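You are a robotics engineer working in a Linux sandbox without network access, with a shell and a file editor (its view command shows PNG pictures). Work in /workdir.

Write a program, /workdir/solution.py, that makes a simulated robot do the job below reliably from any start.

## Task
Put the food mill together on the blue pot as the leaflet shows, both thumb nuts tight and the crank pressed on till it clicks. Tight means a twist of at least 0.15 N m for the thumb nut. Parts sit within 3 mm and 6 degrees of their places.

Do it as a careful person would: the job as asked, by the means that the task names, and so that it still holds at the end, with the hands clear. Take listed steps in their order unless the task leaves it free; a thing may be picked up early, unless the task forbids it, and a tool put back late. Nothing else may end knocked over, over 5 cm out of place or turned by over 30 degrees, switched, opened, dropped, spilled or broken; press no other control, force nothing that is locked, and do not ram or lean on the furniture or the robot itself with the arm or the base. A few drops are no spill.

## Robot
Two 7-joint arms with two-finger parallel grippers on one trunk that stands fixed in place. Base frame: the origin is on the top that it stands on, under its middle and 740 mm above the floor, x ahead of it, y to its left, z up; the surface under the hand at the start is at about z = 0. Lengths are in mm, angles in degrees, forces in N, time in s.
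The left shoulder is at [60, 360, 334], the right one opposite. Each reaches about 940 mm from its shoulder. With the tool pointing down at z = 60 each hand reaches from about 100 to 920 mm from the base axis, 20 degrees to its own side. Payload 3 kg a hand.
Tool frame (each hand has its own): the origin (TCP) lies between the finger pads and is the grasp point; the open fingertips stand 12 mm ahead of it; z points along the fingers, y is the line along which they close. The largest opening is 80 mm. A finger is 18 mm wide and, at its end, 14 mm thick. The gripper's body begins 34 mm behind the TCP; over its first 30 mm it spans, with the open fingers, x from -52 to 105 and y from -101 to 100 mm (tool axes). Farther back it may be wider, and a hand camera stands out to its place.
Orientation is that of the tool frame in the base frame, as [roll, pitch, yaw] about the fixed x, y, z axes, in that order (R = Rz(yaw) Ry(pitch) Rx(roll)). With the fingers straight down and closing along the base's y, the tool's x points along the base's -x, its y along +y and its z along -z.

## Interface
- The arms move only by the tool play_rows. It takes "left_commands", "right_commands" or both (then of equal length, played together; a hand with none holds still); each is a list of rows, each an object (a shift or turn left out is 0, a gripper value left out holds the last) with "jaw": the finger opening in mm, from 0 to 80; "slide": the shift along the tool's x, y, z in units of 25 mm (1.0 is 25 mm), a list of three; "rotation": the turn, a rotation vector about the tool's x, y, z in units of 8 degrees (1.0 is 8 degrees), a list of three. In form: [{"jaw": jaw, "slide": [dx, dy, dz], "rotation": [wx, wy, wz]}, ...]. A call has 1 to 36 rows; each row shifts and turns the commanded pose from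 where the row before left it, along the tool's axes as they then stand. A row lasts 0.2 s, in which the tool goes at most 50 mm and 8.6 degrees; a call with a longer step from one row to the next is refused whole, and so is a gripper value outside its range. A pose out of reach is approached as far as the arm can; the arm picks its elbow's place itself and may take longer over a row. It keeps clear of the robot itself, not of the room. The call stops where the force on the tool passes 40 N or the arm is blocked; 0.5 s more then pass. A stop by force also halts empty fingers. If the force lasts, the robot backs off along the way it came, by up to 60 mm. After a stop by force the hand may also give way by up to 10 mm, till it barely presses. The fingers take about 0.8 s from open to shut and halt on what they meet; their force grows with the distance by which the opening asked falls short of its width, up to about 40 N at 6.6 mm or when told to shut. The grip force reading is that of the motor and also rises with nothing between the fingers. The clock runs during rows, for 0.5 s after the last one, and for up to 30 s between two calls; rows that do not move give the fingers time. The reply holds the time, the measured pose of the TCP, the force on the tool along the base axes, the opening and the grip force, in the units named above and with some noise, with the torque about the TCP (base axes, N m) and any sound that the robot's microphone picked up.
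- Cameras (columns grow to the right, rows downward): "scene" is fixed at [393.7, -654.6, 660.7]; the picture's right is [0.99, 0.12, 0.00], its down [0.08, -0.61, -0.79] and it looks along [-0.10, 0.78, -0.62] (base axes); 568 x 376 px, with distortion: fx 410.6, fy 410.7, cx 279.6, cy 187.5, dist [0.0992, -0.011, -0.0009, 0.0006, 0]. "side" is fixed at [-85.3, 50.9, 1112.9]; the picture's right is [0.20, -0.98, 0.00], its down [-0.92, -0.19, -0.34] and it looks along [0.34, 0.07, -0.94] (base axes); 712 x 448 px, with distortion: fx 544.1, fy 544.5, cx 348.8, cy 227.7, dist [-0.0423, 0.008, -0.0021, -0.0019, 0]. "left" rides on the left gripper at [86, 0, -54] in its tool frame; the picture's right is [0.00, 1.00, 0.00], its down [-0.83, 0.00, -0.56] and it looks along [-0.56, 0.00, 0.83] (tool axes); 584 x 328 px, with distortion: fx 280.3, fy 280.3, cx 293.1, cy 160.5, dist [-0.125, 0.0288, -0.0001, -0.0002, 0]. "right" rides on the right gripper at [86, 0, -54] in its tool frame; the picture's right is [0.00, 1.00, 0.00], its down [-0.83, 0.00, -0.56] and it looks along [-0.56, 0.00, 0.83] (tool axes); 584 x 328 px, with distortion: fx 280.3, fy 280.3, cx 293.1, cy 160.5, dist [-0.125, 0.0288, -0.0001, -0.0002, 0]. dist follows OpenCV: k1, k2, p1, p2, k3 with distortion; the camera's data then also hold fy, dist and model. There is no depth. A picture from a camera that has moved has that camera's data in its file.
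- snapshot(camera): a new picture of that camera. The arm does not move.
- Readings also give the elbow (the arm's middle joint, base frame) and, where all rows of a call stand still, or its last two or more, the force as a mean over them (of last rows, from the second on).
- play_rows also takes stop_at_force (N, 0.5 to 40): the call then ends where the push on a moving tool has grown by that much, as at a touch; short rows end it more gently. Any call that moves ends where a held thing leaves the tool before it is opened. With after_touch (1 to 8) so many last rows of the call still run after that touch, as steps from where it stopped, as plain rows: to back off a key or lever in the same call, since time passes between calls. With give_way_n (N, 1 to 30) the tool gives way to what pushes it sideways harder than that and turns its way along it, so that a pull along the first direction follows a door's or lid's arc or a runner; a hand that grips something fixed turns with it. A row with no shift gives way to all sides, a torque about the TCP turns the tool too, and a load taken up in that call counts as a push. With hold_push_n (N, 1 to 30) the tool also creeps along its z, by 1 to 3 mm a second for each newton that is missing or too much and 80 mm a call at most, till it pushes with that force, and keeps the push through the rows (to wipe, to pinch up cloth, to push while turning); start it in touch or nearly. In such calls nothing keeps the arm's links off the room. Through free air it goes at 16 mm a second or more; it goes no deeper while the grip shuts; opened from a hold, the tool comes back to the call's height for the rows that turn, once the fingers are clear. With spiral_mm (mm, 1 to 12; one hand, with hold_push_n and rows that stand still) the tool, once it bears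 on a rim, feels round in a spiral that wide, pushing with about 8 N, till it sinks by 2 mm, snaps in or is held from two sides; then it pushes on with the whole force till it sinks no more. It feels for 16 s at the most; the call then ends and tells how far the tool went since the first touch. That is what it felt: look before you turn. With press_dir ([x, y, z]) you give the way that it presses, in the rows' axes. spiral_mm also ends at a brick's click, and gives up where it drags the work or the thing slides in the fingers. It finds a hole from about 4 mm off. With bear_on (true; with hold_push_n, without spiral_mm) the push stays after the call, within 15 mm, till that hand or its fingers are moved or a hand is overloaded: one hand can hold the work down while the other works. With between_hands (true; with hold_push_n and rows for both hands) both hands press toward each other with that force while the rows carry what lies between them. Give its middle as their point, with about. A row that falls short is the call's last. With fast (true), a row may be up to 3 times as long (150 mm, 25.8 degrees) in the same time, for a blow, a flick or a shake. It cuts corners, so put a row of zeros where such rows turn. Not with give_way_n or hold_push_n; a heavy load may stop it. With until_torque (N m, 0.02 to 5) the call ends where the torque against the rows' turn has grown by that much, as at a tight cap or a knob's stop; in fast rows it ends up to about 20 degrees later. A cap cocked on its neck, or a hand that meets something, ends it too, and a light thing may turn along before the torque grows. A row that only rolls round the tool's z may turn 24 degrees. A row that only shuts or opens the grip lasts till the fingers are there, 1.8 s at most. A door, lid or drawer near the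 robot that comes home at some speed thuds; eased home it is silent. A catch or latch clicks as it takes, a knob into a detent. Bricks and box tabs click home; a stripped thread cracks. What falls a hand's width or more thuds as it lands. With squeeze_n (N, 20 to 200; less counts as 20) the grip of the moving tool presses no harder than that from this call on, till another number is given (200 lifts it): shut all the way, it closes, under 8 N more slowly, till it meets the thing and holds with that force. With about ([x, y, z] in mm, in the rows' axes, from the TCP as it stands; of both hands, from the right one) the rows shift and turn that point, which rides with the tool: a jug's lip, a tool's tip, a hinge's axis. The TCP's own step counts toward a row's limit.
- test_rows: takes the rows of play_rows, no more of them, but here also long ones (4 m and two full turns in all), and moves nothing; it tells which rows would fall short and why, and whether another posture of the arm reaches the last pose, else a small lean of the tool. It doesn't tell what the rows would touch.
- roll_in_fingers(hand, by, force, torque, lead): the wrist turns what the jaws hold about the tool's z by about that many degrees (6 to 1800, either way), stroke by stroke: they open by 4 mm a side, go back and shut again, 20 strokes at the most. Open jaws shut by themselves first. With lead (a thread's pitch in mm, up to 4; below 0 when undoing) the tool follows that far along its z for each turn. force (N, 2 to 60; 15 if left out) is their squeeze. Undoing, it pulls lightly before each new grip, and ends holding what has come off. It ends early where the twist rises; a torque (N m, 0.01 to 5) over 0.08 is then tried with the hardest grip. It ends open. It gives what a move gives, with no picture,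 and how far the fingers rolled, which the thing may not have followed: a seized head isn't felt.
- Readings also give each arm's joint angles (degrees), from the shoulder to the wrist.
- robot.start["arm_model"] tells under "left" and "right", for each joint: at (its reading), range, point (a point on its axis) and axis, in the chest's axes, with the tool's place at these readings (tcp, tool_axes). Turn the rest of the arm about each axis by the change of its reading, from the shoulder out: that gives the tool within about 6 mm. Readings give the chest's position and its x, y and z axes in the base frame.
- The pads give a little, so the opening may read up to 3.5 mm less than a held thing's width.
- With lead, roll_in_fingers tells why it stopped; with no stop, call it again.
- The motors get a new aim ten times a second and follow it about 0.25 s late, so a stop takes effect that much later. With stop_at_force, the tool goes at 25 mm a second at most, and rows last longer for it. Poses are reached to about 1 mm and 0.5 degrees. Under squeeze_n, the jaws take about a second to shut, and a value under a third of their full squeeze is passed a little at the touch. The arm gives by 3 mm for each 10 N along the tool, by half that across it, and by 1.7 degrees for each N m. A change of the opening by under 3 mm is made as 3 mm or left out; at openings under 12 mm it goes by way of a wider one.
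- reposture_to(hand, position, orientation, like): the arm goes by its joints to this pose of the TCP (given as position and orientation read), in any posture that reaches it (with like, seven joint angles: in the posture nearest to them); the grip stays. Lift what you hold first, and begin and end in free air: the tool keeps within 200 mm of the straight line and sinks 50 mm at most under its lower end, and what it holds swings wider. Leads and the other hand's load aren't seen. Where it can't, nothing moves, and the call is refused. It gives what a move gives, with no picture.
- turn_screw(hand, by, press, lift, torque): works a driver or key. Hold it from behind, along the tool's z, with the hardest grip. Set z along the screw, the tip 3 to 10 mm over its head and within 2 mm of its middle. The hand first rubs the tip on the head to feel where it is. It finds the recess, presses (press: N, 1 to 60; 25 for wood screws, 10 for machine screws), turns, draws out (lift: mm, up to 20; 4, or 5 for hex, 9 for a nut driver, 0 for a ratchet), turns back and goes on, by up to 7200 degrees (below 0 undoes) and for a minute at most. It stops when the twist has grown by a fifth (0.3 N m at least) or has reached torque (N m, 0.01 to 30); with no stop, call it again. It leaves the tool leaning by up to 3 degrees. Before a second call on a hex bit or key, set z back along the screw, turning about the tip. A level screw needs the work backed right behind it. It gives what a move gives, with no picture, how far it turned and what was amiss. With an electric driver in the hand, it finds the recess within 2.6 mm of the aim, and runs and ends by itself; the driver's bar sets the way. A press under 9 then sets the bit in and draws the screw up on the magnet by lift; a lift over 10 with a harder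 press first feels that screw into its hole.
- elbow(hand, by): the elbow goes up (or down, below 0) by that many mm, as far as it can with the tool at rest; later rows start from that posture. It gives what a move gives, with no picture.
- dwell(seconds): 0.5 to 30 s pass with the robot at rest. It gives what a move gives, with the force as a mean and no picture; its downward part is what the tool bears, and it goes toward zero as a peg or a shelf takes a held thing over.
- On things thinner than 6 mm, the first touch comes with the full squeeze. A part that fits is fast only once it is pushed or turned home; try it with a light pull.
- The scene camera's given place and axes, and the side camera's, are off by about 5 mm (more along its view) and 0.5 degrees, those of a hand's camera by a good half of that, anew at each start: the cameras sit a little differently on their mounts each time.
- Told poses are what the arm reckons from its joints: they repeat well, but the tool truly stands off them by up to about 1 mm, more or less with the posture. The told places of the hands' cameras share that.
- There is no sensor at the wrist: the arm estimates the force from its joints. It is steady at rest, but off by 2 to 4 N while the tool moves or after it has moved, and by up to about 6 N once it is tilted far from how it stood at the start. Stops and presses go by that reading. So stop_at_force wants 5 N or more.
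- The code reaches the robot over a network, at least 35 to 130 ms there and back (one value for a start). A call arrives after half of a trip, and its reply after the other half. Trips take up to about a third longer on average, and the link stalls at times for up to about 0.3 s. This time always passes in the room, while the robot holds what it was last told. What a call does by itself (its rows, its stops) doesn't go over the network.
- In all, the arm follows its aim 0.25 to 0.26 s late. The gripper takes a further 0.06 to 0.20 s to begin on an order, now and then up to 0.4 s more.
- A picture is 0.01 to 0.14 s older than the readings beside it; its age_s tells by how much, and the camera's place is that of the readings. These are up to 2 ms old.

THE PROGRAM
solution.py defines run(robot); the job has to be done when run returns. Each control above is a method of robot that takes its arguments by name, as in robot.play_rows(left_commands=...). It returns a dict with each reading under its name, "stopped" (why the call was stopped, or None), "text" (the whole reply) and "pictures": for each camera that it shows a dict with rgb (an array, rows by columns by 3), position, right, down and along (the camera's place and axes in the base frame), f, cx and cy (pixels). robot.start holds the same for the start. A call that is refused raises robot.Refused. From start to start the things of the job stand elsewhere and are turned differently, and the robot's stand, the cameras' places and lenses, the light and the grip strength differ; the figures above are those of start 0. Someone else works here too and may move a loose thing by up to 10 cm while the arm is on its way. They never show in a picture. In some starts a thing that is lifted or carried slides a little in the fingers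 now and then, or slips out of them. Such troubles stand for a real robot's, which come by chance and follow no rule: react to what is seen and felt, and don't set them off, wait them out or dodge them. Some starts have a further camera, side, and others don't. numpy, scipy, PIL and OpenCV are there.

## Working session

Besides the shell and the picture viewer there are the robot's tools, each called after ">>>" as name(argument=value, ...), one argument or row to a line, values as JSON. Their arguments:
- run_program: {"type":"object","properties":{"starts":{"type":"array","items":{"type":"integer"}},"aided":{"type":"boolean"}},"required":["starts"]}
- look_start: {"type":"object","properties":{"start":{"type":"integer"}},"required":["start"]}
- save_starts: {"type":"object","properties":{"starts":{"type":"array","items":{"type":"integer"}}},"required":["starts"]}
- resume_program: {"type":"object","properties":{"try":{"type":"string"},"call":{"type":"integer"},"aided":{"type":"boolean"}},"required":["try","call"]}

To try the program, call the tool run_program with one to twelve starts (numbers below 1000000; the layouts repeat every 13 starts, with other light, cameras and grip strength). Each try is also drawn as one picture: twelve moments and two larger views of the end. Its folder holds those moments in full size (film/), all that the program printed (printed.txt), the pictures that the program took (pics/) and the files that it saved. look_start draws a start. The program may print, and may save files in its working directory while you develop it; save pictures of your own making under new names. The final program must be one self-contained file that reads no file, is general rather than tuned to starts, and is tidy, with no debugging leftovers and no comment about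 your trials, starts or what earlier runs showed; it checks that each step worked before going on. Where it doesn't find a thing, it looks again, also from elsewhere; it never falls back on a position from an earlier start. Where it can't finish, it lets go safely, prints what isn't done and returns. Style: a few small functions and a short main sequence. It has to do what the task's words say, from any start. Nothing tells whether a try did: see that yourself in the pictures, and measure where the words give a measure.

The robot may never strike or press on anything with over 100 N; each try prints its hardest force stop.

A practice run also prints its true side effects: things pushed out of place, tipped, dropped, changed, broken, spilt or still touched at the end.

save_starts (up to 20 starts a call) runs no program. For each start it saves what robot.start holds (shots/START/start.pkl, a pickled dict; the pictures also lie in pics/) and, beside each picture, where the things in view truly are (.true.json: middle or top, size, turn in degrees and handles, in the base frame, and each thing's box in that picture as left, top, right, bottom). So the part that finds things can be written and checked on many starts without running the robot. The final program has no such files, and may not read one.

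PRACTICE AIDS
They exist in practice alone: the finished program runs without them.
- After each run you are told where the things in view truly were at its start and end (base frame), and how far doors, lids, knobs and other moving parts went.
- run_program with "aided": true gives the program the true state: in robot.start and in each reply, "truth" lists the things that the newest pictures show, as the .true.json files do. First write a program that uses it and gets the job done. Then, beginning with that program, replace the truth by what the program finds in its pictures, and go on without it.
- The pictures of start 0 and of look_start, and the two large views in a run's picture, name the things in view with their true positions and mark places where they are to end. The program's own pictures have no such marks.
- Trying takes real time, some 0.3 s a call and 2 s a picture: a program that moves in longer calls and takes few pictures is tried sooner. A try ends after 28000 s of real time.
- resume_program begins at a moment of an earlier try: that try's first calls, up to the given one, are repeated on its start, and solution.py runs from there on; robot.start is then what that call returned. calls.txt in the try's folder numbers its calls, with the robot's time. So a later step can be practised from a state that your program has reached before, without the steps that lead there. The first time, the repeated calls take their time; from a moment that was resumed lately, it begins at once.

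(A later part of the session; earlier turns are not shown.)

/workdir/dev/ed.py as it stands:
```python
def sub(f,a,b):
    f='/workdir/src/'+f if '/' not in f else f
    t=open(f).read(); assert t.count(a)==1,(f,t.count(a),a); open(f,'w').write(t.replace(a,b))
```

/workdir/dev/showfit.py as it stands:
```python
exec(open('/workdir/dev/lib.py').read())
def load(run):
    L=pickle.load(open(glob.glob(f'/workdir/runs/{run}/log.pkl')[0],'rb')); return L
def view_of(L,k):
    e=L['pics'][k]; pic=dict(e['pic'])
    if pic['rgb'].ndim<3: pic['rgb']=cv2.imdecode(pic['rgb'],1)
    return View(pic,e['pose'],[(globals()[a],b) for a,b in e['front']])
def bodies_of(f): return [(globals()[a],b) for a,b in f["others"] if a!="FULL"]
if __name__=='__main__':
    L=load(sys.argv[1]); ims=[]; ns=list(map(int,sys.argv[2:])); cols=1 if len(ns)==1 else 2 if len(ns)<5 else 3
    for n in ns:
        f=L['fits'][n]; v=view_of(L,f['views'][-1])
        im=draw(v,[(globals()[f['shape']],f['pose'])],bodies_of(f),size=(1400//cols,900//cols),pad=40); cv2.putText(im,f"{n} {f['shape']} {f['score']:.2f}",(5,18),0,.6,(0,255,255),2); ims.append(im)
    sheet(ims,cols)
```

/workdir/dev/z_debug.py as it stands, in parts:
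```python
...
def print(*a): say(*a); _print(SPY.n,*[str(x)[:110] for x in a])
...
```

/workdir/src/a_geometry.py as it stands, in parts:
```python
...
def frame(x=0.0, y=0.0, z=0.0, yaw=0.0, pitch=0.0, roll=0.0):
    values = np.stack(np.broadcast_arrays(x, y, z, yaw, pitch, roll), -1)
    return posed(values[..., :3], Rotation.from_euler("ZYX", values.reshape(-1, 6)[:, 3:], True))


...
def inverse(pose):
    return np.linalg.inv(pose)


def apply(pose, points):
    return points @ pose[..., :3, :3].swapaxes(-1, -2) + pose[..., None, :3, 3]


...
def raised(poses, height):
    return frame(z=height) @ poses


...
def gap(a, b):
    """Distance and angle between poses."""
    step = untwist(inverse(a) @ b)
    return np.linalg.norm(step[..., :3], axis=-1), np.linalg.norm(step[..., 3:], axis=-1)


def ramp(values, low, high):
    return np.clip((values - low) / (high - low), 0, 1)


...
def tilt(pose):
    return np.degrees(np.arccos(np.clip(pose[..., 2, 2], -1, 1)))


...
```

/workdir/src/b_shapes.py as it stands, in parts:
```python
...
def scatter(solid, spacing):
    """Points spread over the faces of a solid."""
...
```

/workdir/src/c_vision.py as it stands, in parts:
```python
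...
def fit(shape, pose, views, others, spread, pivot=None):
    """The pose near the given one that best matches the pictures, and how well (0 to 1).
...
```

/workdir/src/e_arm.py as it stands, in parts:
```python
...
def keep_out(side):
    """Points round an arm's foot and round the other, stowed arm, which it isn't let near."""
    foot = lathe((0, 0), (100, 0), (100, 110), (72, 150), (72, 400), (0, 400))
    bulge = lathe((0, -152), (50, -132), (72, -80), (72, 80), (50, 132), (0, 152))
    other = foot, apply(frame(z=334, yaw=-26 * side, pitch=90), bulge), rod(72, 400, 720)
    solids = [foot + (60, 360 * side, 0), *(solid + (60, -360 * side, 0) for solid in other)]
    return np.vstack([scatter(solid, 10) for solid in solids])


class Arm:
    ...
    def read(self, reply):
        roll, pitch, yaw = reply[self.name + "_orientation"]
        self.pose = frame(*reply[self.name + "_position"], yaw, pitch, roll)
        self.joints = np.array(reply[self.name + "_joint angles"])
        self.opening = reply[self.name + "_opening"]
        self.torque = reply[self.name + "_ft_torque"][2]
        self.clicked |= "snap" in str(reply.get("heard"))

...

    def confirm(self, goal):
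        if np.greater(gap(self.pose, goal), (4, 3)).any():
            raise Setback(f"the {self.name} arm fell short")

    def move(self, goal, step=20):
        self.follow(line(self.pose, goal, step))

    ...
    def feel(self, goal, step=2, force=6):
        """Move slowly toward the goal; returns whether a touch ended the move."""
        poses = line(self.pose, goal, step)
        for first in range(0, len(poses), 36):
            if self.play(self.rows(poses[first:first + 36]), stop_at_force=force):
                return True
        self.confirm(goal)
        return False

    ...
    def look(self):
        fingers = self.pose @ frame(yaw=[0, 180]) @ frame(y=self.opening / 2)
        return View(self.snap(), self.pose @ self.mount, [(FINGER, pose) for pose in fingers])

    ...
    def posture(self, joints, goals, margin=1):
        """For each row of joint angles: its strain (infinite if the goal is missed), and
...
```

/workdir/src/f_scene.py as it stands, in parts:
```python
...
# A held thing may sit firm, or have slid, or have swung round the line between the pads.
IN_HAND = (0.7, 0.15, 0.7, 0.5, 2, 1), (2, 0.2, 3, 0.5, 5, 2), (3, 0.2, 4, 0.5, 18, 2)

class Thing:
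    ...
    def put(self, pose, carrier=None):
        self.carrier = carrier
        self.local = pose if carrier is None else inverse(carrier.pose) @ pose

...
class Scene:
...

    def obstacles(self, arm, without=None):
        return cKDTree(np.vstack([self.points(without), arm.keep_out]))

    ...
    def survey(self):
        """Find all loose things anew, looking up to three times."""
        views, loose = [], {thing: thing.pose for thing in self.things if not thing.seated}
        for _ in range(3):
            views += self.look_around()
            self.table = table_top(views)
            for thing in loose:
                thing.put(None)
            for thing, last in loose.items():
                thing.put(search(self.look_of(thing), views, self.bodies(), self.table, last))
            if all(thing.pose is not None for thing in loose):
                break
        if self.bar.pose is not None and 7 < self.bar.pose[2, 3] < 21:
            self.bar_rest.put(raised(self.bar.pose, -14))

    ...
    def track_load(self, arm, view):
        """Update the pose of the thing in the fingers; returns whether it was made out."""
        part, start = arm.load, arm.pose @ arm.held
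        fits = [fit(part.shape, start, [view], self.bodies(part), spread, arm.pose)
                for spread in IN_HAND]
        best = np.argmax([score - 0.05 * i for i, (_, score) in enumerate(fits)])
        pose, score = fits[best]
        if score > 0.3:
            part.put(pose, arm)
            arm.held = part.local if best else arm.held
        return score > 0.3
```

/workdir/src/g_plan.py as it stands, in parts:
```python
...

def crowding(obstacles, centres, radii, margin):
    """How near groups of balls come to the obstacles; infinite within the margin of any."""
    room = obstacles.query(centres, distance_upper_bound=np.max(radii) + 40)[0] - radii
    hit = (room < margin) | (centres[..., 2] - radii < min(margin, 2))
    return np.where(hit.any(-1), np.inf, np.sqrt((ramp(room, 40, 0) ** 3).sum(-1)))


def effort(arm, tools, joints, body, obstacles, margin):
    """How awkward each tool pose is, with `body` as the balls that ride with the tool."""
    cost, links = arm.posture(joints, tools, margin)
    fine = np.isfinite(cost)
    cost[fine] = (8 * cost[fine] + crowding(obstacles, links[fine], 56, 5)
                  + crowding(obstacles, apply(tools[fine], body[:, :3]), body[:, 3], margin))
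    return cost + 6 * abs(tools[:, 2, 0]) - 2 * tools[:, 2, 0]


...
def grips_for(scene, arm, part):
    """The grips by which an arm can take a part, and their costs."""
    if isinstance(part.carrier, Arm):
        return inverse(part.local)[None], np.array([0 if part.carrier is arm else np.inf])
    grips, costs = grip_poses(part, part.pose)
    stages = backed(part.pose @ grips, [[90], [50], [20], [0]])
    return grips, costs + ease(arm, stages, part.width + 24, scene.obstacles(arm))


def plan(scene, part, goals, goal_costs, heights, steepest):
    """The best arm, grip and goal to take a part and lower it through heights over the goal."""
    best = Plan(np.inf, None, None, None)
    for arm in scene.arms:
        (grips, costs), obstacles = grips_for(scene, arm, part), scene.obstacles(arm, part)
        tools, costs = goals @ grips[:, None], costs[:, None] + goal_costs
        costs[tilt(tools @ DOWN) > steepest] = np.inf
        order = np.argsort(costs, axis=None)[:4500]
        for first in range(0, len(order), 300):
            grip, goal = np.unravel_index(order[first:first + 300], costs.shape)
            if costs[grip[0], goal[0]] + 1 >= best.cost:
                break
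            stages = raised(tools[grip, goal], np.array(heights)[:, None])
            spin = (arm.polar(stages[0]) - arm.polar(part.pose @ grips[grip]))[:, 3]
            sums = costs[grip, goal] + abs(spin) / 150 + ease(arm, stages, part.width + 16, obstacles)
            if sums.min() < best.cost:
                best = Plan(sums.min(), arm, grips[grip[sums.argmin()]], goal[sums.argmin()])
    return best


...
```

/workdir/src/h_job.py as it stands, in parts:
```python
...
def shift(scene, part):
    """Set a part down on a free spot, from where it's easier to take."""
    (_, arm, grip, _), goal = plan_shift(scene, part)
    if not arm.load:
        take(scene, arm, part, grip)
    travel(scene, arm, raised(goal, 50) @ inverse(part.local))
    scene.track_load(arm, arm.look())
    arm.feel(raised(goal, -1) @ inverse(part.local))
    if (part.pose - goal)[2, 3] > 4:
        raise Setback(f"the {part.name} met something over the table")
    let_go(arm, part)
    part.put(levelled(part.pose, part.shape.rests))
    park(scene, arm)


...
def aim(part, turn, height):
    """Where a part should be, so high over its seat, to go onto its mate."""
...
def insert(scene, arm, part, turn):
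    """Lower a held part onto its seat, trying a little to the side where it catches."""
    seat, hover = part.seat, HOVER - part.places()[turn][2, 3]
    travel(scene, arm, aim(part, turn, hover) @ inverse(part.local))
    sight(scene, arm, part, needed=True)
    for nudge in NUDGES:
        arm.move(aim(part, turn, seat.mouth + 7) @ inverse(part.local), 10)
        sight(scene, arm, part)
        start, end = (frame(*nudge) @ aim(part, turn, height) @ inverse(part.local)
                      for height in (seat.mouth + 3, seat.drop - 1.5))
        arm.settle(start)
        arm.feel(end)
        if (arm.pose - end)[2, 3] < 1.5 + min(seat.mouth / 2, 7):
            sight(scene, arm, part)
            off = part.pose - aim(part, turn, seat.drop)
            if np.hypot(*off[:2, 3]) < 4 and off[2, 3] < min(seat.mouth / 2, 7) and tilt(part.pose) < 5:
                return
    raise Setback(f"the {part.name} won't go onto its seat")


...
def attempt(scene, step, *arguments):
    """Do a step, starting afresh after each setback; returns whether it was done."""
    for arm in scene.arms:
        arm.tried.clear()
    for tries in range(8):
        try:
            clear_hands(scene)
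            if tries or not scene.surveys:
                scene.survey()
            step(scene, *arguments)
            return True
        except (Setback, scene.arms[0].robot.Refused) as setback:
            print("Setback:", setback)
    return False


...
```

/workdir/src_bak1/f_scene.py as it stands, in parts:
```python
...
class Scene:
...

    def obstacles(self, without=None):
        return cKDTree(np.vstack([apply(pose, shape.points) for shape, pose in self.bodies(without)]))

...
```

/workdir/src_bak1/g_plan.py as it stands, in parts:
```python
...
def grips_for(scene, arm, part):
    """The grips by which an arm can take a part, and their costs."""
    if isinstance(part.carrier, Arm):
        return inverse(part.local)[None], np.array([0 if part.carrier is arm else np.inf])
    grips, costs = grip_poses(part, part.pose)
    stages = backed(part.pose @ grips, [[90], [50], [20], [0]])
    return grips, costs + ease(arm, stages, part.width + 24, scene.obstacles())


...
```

```bash
cd /workdir && export OMP_NUM_THREADS=1 OPENBLAS_NUM_THREADS=1 && python - <<'E'
exec(open('dev/ed.py').read())
import re
sub('e_arm.py','return np.vstack([scatter(solid, 10) for solid in solids])','return cKDTree(np.vstack([scatter(solid, 10) for solid in solids]))')
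sub('e_arm.py','''    def confirm(self, goal):
        if np.greater(gap(self.pose, goal), (4, 3)).any():''','''    def confirm(self, goal, allowed=7):
        if np.greater(gap(self.pose, goal), (allowed, 3)).any():''')
sub('e_arm.py','''        self.confirm(goal)
        return False''','''        self.confirm(goal, 3.5)
        return False''')
sub('f_scene.py','''    def obstacles(self, arm, without=None):
        return cKDTree(np.vstack([self.points(without), arm.keep_out]))''','''    def obstacles(self, without=None):
        return cKDTree(self.points(without))''')
for f in ('g_plan.py','h_job.py'):
    t=open('src/'+f).read(); t=t.replace('scene.obstacles(arm, ','scene.obstacles(').replace('scene.obstacles(arm)','scene.obstacles()'); open('src/'+f,'w').write(t)
sub('g_plan.py','''def crowding(obstacles, centres, radii, margin):''','''def crowding(obstacles, centres, radii, margin, ample=40):''')
sub('g_plan.py','np.max(radii) + 40)','np.max(radii) + ample)')
sub('g_plan.py','ramp(room, 40, 0) ** 3','ramp(room, ample, 0) ** 3')
sub('g_plan.py','''    cost, links = arm.posture(joints, tools, margin)
    fine = np.isfinite(cost)
    cost[fine] = (8 * cost[fine] + crowding(obstacles, links[fine], 56, 5)
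                  + crowding(obstacles, apply(tools[fine], body[:, :3]), body[:, 3], margin))
    return cost + 6 * abs(tools[:, 2, 0]) - 2 * tools[:, 2, 0]
''','''    strain, links = arm.posture(joints, tools, margin)
    cost, fine = 8 * strain + 6 * abs(tools[:, 2, 0]) - 2 * tools[:, 2, 0], np.isfinite(strain)
    hand = apply(tools[fine], body[:, :3])
    for points, ample, weight in (obstacles, 40, 1), (arm.keep_out, 24, 20):
        cost[fine] += weight * (crowding(points, links[fine], 56, 5, ample)
                                + crowding(points, hand, body[:, 3], margin, ample))
    return cost
''')
sub('g_plan.py','''        order = np.argsort(costs, axis=None)[:4500]
''','''        order = np.argsort(costs, axis=None)[:min(np.isfinite(costs).sum(), 4500)]
''')
sub('f_scene.py','''IN_HAND = (0.7, 0.15, 0.7, 0.5, 2, 1), (2, 0.2, 3, 0.5, 5, 2), (3, 0.2, 4, 0.5, 18, 2)''','''IN_HAND = (0.7, 0.15, 0.7, 0.5, 2, 1), (2, 0.2, 3, 0.7, 5, 4), (10, 0.5, 12, 2.5, 15, 4)''')
sub('f_scene.py','''        if score > 0.3:
            part.put(pose, arm)
            arm.held = part.local if best else arm.held
        return score > 0.3''','''        if score > 0.36:
            part.put(pose, arm)
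            arm.held = part.local if best else arm.held
        return score > 0.36''')
sub('f_scene.py','''            for thing, last in loose.items():
''','''            for thing, last in sorted(loose.items(), key=lambda item: item[1] is None):
''')
sub('h_job.py','''        arm.move(aim(part, turn, seat.mouth + 7) @ inverse(part.local), 10)
''','''        arm.feel(aim(part, turn, seat.mouth + 7) @ inverse(part.local), 5, 8)
''')
sub('h_job.py','''    scene.track_load(arm, arm.look())
    arm.feel(raised(goal, -1) @ inverse(part.local))
    if (part.pose - goal)[2, 3] > 4:
''','''    seen = scene.track_load(arm, arm.look())
    arm.feel(raised(goal, -1) @ inverse(part.local))
    if seen and (part.pose - goal)[2, 3] > 6:
''')
sub('h_job.py','range(8):','range(12):')
E
cat > dev/t27.py <<'E'
exec(open('/workdir/dev/showfit.py').read().split("if __name__")[0])
import collections
R=collections.defaultdict(list); rng=np.random.default_rng(0)
TIGHT,LOOSE=(1,1,.2,.3,.3,3),(2,2,4,3,3,3)
for run in sorted(glob.glob('/workdir/runs/03[69]_*')):
    L=load(run.split('/')[-1])
    for n,f in enumerate(L['fits']):
        if tuple(f['spread'])!=(1,1,1.5,1,1,3): continue
        v=view_of(L,f['views'][-1]); sh=globals()[f['shape']]; o=bodies_of(f); row=[]
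        for wrong in (np.eye(4),frame(z=-6),frame(z=-15),frame(0,0,-4,rng.uniform(0,360))@frame(pitch=10)@frame(yaw=0),frame(40,0,0)):
            P=f['prior']@wrong
            if tilt(wrong)>1: a=rng.uniform(0,360); P=f['prior']@frame(0,0,-4,a)@frame(pitch=10)@frame(yaw=-a)
            p,s=fit(sh,P,[v],o,TIGHT); q,t=fit(sh,P,[v],o,LOOSE); row.append((s,t,gap(p,P)[0],gap(q,P)[0],tilt(inverse(P)@q)))
        R[f['shape']].append(row)
pickle.dump(dict(R),open('v/seat.pkl','wb'))
for k,v in R.items():
    v=np.array(v); print(k,len(v))
    for i,name in enumerate('true z6 z15 tilt10 absent'.split()):
        e=v[:,i]; pc=lambda a:np.percentile(a,[0,50,100]).round(2)
        print('  ',name.ljust(7),'tight',pc(e[:,0]),'loose-tight',pc(e[:,1]-e[:,0]),'gap',pc(e[:,2]),'loosegap',pc(e[:,3]))
E
time python dev/t27.py
```

```text
BOWL 18
   true    tight [0.52 0.62 0.67] loose-tight [0.   0.01 0.11] gap [0.29 1.48 3.06] loosegap [0.31 1.41 3.17]
   z6      tight [0.11 0.19 0.32] loose-tight [0.29 0.44 0.55] gap [3.06 4.86 6.14] loosegap [4.72 6.17 7.76]
   z15     tight [0.08 0.12 0.15] loose-tight [0.26 0.43 0.52] gap [0.37 1.44 5.28] loosegap [12.23 14.71 16.7 ]
   tilt10  tight [0.07 0.19 0.32] loose-tight [0.06 0.3  0.48] gap [0.52 1.69 2.84] loosegap [2.19 4.15 5.81]
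   absent  tight [0.05 0.09 0.22] loose-tight [0.01 0.08 0.19] gap [0.33 1.83 3.  ] loosegap [ 5.57  7.85 11.97]
DISC 15
   true    tight [0.66 0.76 0.83] loose-tight [-0.    0.02  0.05] gap [0.25 0.56 1.08] loosegap [0.53 1.86 5.37]
   z6      tight [0.35 0.51 0.58] loose-tight [0.19 0.27 0.47] gap [0.44 2.76 4.13] loosegap [5.53 7.14 8.7 ]
   z15     tight [0.31 0.36 0.37] loose-tight [0.35 0.41 0.45] gap [0.39 0.75 1.26] loosegap [14.61 15.5  17.36]
   tilt10  tight [0.51 0.59 0.67] loose-tight [0.05 0.15 0.22] gap [0.27 1.72 2.17] loosegap [3.67 5.18 6.72]
   absent  tight [0.24 0.29 0.34] loose-tight [0.   0.04 0.1 ] gap [0.12 1.16 2.96] loosegap [ 0.38  8.63 11.3 ]
PADDLE 11
   true    tight [0.63 0.67 0.74] loose-tight [0.   0.   0.01] gap [0.28 0.55 0.81] loosegap [0.37 0.85 1.11]
   z6      tight [0.53 0.56 0.64] loose-tight [0.07 0.1  0.15] gap [0.88 2.09 2.8 ] loosegap [4.92 5.67 6.32]
   z15     tight [0.42 0.47 0.53] loose-tight [0.07 0.19 0.28] gap [1.22 2.08 3.4 ] loosegap [ 1.91 14.01 15.08]
   tilt10  tight [0.34 0.5  0.54] loose-tight [0.02 0.14 0.29] gap [0.63 1.86 2.6 ] loosegap [3.13 3.86 6.33]
   absent  tight [0.12 0.19 0.27] loose-tight [-0.01  0.04  0.1 ] gap [0.41 1.69 3.13] loosegap [ 4.2   6.46 15.13]
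SPACER 10
   true    tight [0.64 0.68 0.73] loose-tight [0.01 0.03 0.04] gap [0.34 0.86 1.42] loosegap [2.42 3.57 4.06]
   z6      tight [0.32 0.46 0.52] loose-tight [0.18 0.25 0.35] gap [0.25 3.08 3.62] loosegap [6.95 8.18 8.97]
   z15     tight [0.22 0.24 0.3 ] loose-tight [0.33 0.42 0.49] gap [0.99 1.7  3.97] loosegap [14.53 16.11 16.85]
   tilt10  tight [0.42 0.48 0.54] loose-tight [0.12 0.19 0.29] gap [0.55 1.64 4.26] loosegap [5.16 6.17 7.15]
   absent  tight [0.02 0.31 0.41] loose-tight [0.02 0.07 0.17] gap [0.1  2.32 3.11] loosegap [ 1.87  6.89 11.38]
BAR 10
   true    tight [0.72 0.76 0.85] loose-tight [-0.01  0.01  0.03] gap [0.37 0.89 1.14] loosegap [0.4  1.22 2.86]
   z6      tight [0.49 0.56 0.63] loose-tight [0.14 0.21 0.29] gap [0.41 1.61 4.01] loosegap [5.44 6.23 8.16]
   z15     tight [0.32 0.39 0.47] loose-tight [0.32 0.35 0.41] gap [0.22 1.36 2.73] loosegap [12.13 15.13 16.95]
   tilt10  tight [0.44 0.52 0.73] loose-tight [0.1  0.22 0.29] gap [0.19 0.97 3.86] loosegap [3.67 4.89 7.3 ]
   absent  tight [0.47 0.55 0.77] loose-tight [-0.01  0.01  0.03] gap [0.19 0.47 1.02] loosegap [0.96 2.18 7.13]
NUT 19
   true    tight [0.53 0.65 0.73] loose-tight [-0.    0.01  0.04] gap [0.12 0.49 3.33] loosegap [0.52 1.31 3.31]
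   z6      tight [0.45 0.53 0.66] loose-tight [0.05 0.14 0.21] gap [1.73 3.74 5.08] loosegap [3.97 5.09 6.71]
   z15     tight [0.25 0.3  0.4 ] loose-tight [0.22 0.33 0.42] gap [0.57 2.16 3.75] loosegap [12.37 13.59 15.19]
   tilt10  tight [0.4  0.51 0.62] loose-tight [0.05 0.13 0.23] gap [0.1  3.62 5.  ] loosegap [2.58 3.41 5.1 ]
   absent  tight [-0.    0.1   0.34] loose-tight [0.   0.04 0.12] gap [0.   1.74 4.21] loosegap [ 0.    5.97 15.56]
CRANK 8
   true    tight [0.65 0.7  0.75] loose-tight [0.01 0.02 0.06] gap [0.14 1.04 3.04] loosegap [0.72 1.2  3.06]
   z6      tight [0.49 0.53 0.57] loose-tight [0.09 0.2  0.24] gap [0.86 3.61 5.71] loosegap [4.7  5.32 7.03]
   z15     tight [0.25 0.28 0.38] loose-tight [0.32 0.38 0.47] gap [1.41 2.72 5.31] loosegap [ 8.76 14.15 15.48]
   tilt10  tight [0.28 0.38 0.54] loose-tight [0.15 0.31 0.37] gap [0.88 1.78 2.95] loosegap [2.77 3.29 5.45]
   absent  tight [0.12 0.17 0.25] loose-tight [0.   0.04 0.14] gap [0.32 1.73 3.2 ] loosegap [ 2.13  8.54 12.08]
real	4m15.396s
user	4m7.735s
sys	0m3.306s
```

```bash
cd /workdir && wc -l src/*.py && cat src/h_job.py
```

```text
  101 src/a_geometry.py
  143 src/b_shapes.py
  138 src/c_vision.py
  116 src/d_search.py
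  227 src/e_arm.py
  150 src/f_scene.py
  173 src/g_plan.py
  309 src/h_job.py
 1357 total


# ---------------------------------------------------------------- handling

NUDGES = [(0, 0), (0, 0), *((r * np.cos(a), r * np.sin(a)) for r in (1.2, 2.4)
                            for a in np.radians([0, 180, 60, 240, 120, 300]))]


def rise(scene, arm):
    """Bring an arm up over everything on the table."""
    above, known = arm.overhead(arm.pose)[0], scene.leaflet.pose is not None
    if gap(arm.pose, above)[0] > 10 and not arm.stowed:
        for leg in known and route(arm, above, scene.obstacles(arm.load)) or arm.climb():
            arm.follow(leg, exactly=False)
        if arm.pose[2, 3] < 330:
            raise Setback(f"the {arm.name} arm can't rise")


def park(scene, arm):
    rise(scene, arm)
    arm.stow()


def travel(scene, arm, goal):
    """Go to a pose: with a load by a low way if there is an easy one, else from overhead."""
    arm.tried.append(goal)
    obstacles = scene.obstacles(arm.load)
    legs = arm.load and route(arm, goal, obstacles, 0.3)
    if not legs:
        rise(scene, arm)
        arm.swing(goal)
        legs = route(arm, goal, obstacles)
    if not legs:
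        raise Setback(f"there is no free way for the {arm.name} hand")
    for leg in legs:
        arm.follow(leg)


def approach(scene, arm, part, grip):
    """Bring the open hand near a part, looking at it on the way; returns the views."""
    arm.jaws(part.width + 24)
    travel(scene, arm, backed(part.pose @ grip, 90))
    views = [arm.look()]
    scene.track(part, views, ON_TABLE)
    arm.settle(backed(part.pose @ grip, 35))
    views.append(arm.look())
    scene.track(part, views[1:], ON_TABLE)
    scene.track(part, views, ON_TABLE)
    return views


def shut_on(arm, part):
    arm.jaws(0)
    if abs(arm.opening - part.width) > 4:
        raise Setback(f"the fingers missed the {part.name}")


def grasp(arm, part, grip):
    tool = part.pose @ grip
    if arm.feel(tool, 3) and gap(arm.pose, tool)[0] > 3 and arm.feel(tool):
        raise Setback(f"the fingers met something beside the {part.name}")
    shut_on(arm, part)


def take(scene, arm, part, grip):
    approach(scene, arm, part, grip)
    grasp(arm, part, grip)
    error = (inverse(arm.pose) @ part.pose @ grip)[:3, 3] * (1, 0, 1)
    part.put(arm.pose @ frame(*error) @ inverse(grip), arm)
    arm.load, arm.held = part, part.local
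    arm.move(backed(arm.pose, 45), 10)


def let_go(arm, part):
    if arm.load:
        part.put(part.pose)
    arm.jaws(part.width + 16)
    arm.move(arm.pose @ frame(*arm.pose[2, :3] * (45, 0, 45)), 10)


def shift(scene, part):
    """Set a part down on a free spot, from where it's easier to take."""
    (_, arm, grip, _), goal = plan_shift(scene, part)
    if not arm.load:
        take(scene, arm, part, grip)
    travel(scene, arm, raised(goal, 50) @ inverse(part.local))
    seen = scene.track_load(arm, arm.look())
    arm.feel(raised(goal, -1) @ inverse(part.local))
    if seen and (part.pose - goal)[2, 3] > 6:
        raise Setback(f"the {part.name} met something over the table")
    let_go(arm, part)
    part.put(levelled(part.pose, part.shape.rests))
    park(scene, arm)


def clear_hands(scene):
    """Put down what the hands hold and take them away."""
    for arm in scene.arms:
        if arm.load:
            shift(scene, arm.load)
        if not arm.stowed:
            arm.jaws(arm.opening + 12)
            park(scene, arm)


def abandon(arm):
    """Lower what a hand still holds till it rests on something, and let go of it."""
    with contextlib.suppress(Setback, arm.robot.Refused):
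        if arm.load and arm.feel(raised(arm.pose, -arm.pose[2, 3]), 4):
            let_go(arm, arm.load)


# ---------------------------------------------------------------- the steps

def aim(part, turn, height):
    """Where a part should be, so high over its seat, to go onto its mate."""
    place, mate = part.places()[turn], part.seat.mate
    if mate:
        level = (place - mate.pose)[2, 3] + part.seat.mouth
        off = (mate.pose @ frame(z=level) - place)[:2, 3]
        place = frame(*off * (0.5 if part.shape is BAR else 1)) @ place
    return raised(place, height)


def sight(scene, arm, part, needed=False):
    """Look at a held part and at what it goes onto."""
    view, seat = arm.look(), part.seat
    if not scene.track_load(arm, view):
        raise Setback(f"the {part.name} has shifted in the fingers")
    scene.track(seat.base, [view], ON_POT if seat.base.seated else ON_TABLE, needed)
    if seat.mate:
        scene.track(seat.mate, [view], IN_BOWL, False)


def insert(scene, arm, part, turn):
    """Lower a held part onto its seat, trying a little to the side where it catches."""
    seat, hover = part.seat, HOVER - part.places()[turn][2, 3]
    travel(scene, arm, aim(part, turn, hover) @ inverse(part.local))
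    sight(scene, arm, part, needed=True)
    for nudge in NUDGES:
        arm.feel(aim(part, turn, seat.mouth + 7) @ inverse(part.local), 5, 8)
        sight(scene, arm, part)
        start, end = (frame(*nudge) @ aim(part, turn, height) @ inverse(part.local)
                      for height in (seat.mouth + 3, seat.drop - 1.5))
        arm.settle(start)
        arm.feel(end)
        if (arm.pose - end)[2, 3] < 1.5 + min(seat.mouth / 2, 7):
            sight(scene, arm, part)
            off = part.pose - aim(part, turn, seat.drop)
            if np.hypot(*off[:2, 3]) < 4 and off[2, 3] < min(seat.mouth / 2, 7) and tilt(part.pose) < 5:
                return
    raise Setback(f"the {part.name} won't go onto its seat")


def check_seat(scene, arm, part, turn):
    """Look whether a part that was let go sits where it should."""
    view, place = arm.look(), aim(part, turn, 0)
    part.put(place, part.seat.base)
    scene.track(part.seat.base, [view], ON_POT, False)
    place = aim(part, turn, 0)
    pose, score = fit(part.shape, place, [view], scene.bodies(part), (1, 1, 1.5, 1, 1, 3))
    if score < 0.25 or gap(pose, place)[0] > 3.5 or tilt(pose) > 5:
        part.put(None)
        raise Setback(f"the {part.name} doesn't sit on its seat")
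    part.put(frame(*pose[:2, 3], place[2, 3], bearing(pose[:3, 0])), part.seat.base)


def make_room(scene):
    """Move the parts that would be hard to get at with the bowl on the pot."""
    bowl = scene.bowl
    if any(thing.pose is None for thing in scene.things):
        raise Setback("not all things can be seen")
    for part in scene.things:
        if part.seat and part is not bowl and gap(part.pose, scene.pot.pose)[0] < 220:
            lying = bowl.pose
            bowl.put(bowl.places()[0])
            cost = min(grips_for(scene, arm, part)[1].min() for arm in scene.arms)
            bowl.put(lying)
            if cost > 7:
                shift(scene, part)


def mount(scene, part):
    """Put a part onto its seat, first moving or turning it where no arm can do that at once."""
    if part.pose is None or part.seat.base.pose is None:
        raise Setback(f"the {part.name} or its place can't be seen")
    for dearest in (9, 15, np.inf, np.inf):
        found = plan_seating(scene, part)
        if found.cost < dearest:
            _, arm, grip, turn = found
            take(scene, arm, part, grip)
            insert(scene, arm, part, turn)
            let_go(arm, part)
            return check_seat(scene, arm, part, turn)
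        shift(scene, part)
    raise Setback(f"no arm can bring the {part.name} to its seat")


def turn_nut(arm, nut, degrees):
    """Grip a nut, turn it clockwise along its thread and let go; returns the twist that it took.

    That twist is the fall of the reading as the fingers open, which is free of its drift.
    """
    down = -arm.pose[2, :3]
    row = {"slide": (down * 4 / 360 / 25).tolist(), "rotation": (down * 4 / 8).tolist()}
    shut_on(arm, nut)
    if arm.play([row] * int(degrees / 4), until_torque=0.2):
        arm.play([row] * 2)
    twisting = arm.torque
    arm.jaws(36)
    return twisting - arm.torque


def tighten(scene, nut):
    """Screw a nut down, stroke by stroke, till it's tight."""
    arm, stroke = plan_stroke(scene, nut.places()[0][:3, 3] + (0, 0, 9), 36, 28)
    middle, end = stroke[len(stroke) // 2], arm.polar(stroke[-1])[3]
    arm.jaws(36)
    travel(scene, arm, raised(middle, 50))
    scene.track(scene.bowl, [arm.look()], ON_POT)
    stroke[:, :2, 3] = nut.places()[0][:2, 3]
    arm.feel(middle, 4)
    excess = 0
    for _ in range(100):
        if arm.polar(arm.pose)[3] - end < 20:
            arm.follow(arm.sweep(arm.pose, stroke[0]))
        twisting = turn_nut(arm, nut, min(arm.polar(arm.pose)[3] - end, 48))
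        excess = max(0, excess + twisting - 0.16)
        if excess > 0.1:
            break
    else:
        raise Setback("the thumb nut doesn't come tight")
    nut.put(raised(nut.places()[0], -6), scene.bowl)
    arm.follow(arm.sweep(arm.pose, middle))
    arm.move(raised(middle, 50), 10)


def centre_bowl(scene):
    """Slide the bowl back to the middle of the pot if the tightening has walked it off."""
    bowl = scene.bowl
    _, arm, grip, _ = plan(scene, bowl, bowl.pose[None], np.zeros(1), (45, 0), 47)
    for allowed in (1.2, 1.5, 2, 3) if arm else ():
        views = approach(scene, arm, bowl, grip)
        seen = bowl.pose
        scene.track(scene.pot, views, ON_TABLE)
        bowl.put(seen, scene.pot)
        place = min(bowl.places(), key=lambda place: gap(place, seen)[1])
        turn = wrap(bearing(place[:3, 0]) - bearing(seen[:3, 0]))
        if max(np.hypot(*(place - seen)[:2, 3]), abs(turn) / 1.7) < allowed:
            return
        grasp(arm, bowl, grip)
        slide = frame(*place[:2, 3], 0, turn) @ frame(*-seen[:2, 3])
        goal = slide @ arm.pose
        if not arm.feel(goal, 1):
            arm.settle(goal)
        bowl.put(slide @ seen, scene.pot)
        let_go(arm, bowl)
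    raise Setback("the bowl can't be centred on the pot")


def press_crank(scene):
    """Press on the crank's hub with the shut fingers, harder each time, till it clicks."""
    arm, (tool,) = plan_stroke(scene, scene.crank.pose[:3, 3] + (0, 0, 40), 0, 1)
    if any(arm.clicked for arm in scene.arms):
        return
    travel(scene, arm, raised(tool, 50))
    scene.track(scene.bowl, [arm.look()], ON_POT)
    arm.jaws(0)
    tool[:2, 3] = scene.crank.pose[:2, 3] - 12 * tool[:2, 2]
    for force in (15, 25, 35, 40):
        arm.settle(tool)
        arm.feel(raised(tool, -30), 1.5, force)
        arm.move(raised(tool, 10), 10)
        if arm.clicked:
            return
    raise Setback("the crank doesn't click")


def attempt(scene, step, *arguments):
    """Do a step, starting afresh after each setback; returns whether it was done."""
    for arm in scene.arms:
        arm.tried.clear()
    for tries in range(12):
        try:
            clear_hands(scene)
            if tries or not scene.surveys:
                scene.survey()
            step(scene, *arguments)
            return True
        except (Setback, scene.arms[0].robot.Refused) as setback:
            print("Setback:", setback)
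    return False


def run(robot):
    scene = Scene(robot)
    steps = [("make room round the pot", make_room)]
    steps += [(f"put on the {part.name}", mount, part)
             for part in (scene.bowl, scene.disc, scene.paddle, scene.spacer, scene.bar)]
    for nut in scene.nuts:
        steps += [("put on a thumb nut", mount, nut), ("tighten it", tighten, nut)]
    steps += [("centre the bowl", centre_bowl), ("put on the crank", mount, scene.crank),
              ("press it home", press_crank)]
    while steps and attempt(scene, *steps[0][1:]):
        steps.pop(0)
    if not attempt(scene, clear_hands):
        for arm in scene.arms:
            abandon(arm)
    print("Not done: " + ", ".join(step[0] for step in steps) if steps else "The mill is together.")
```

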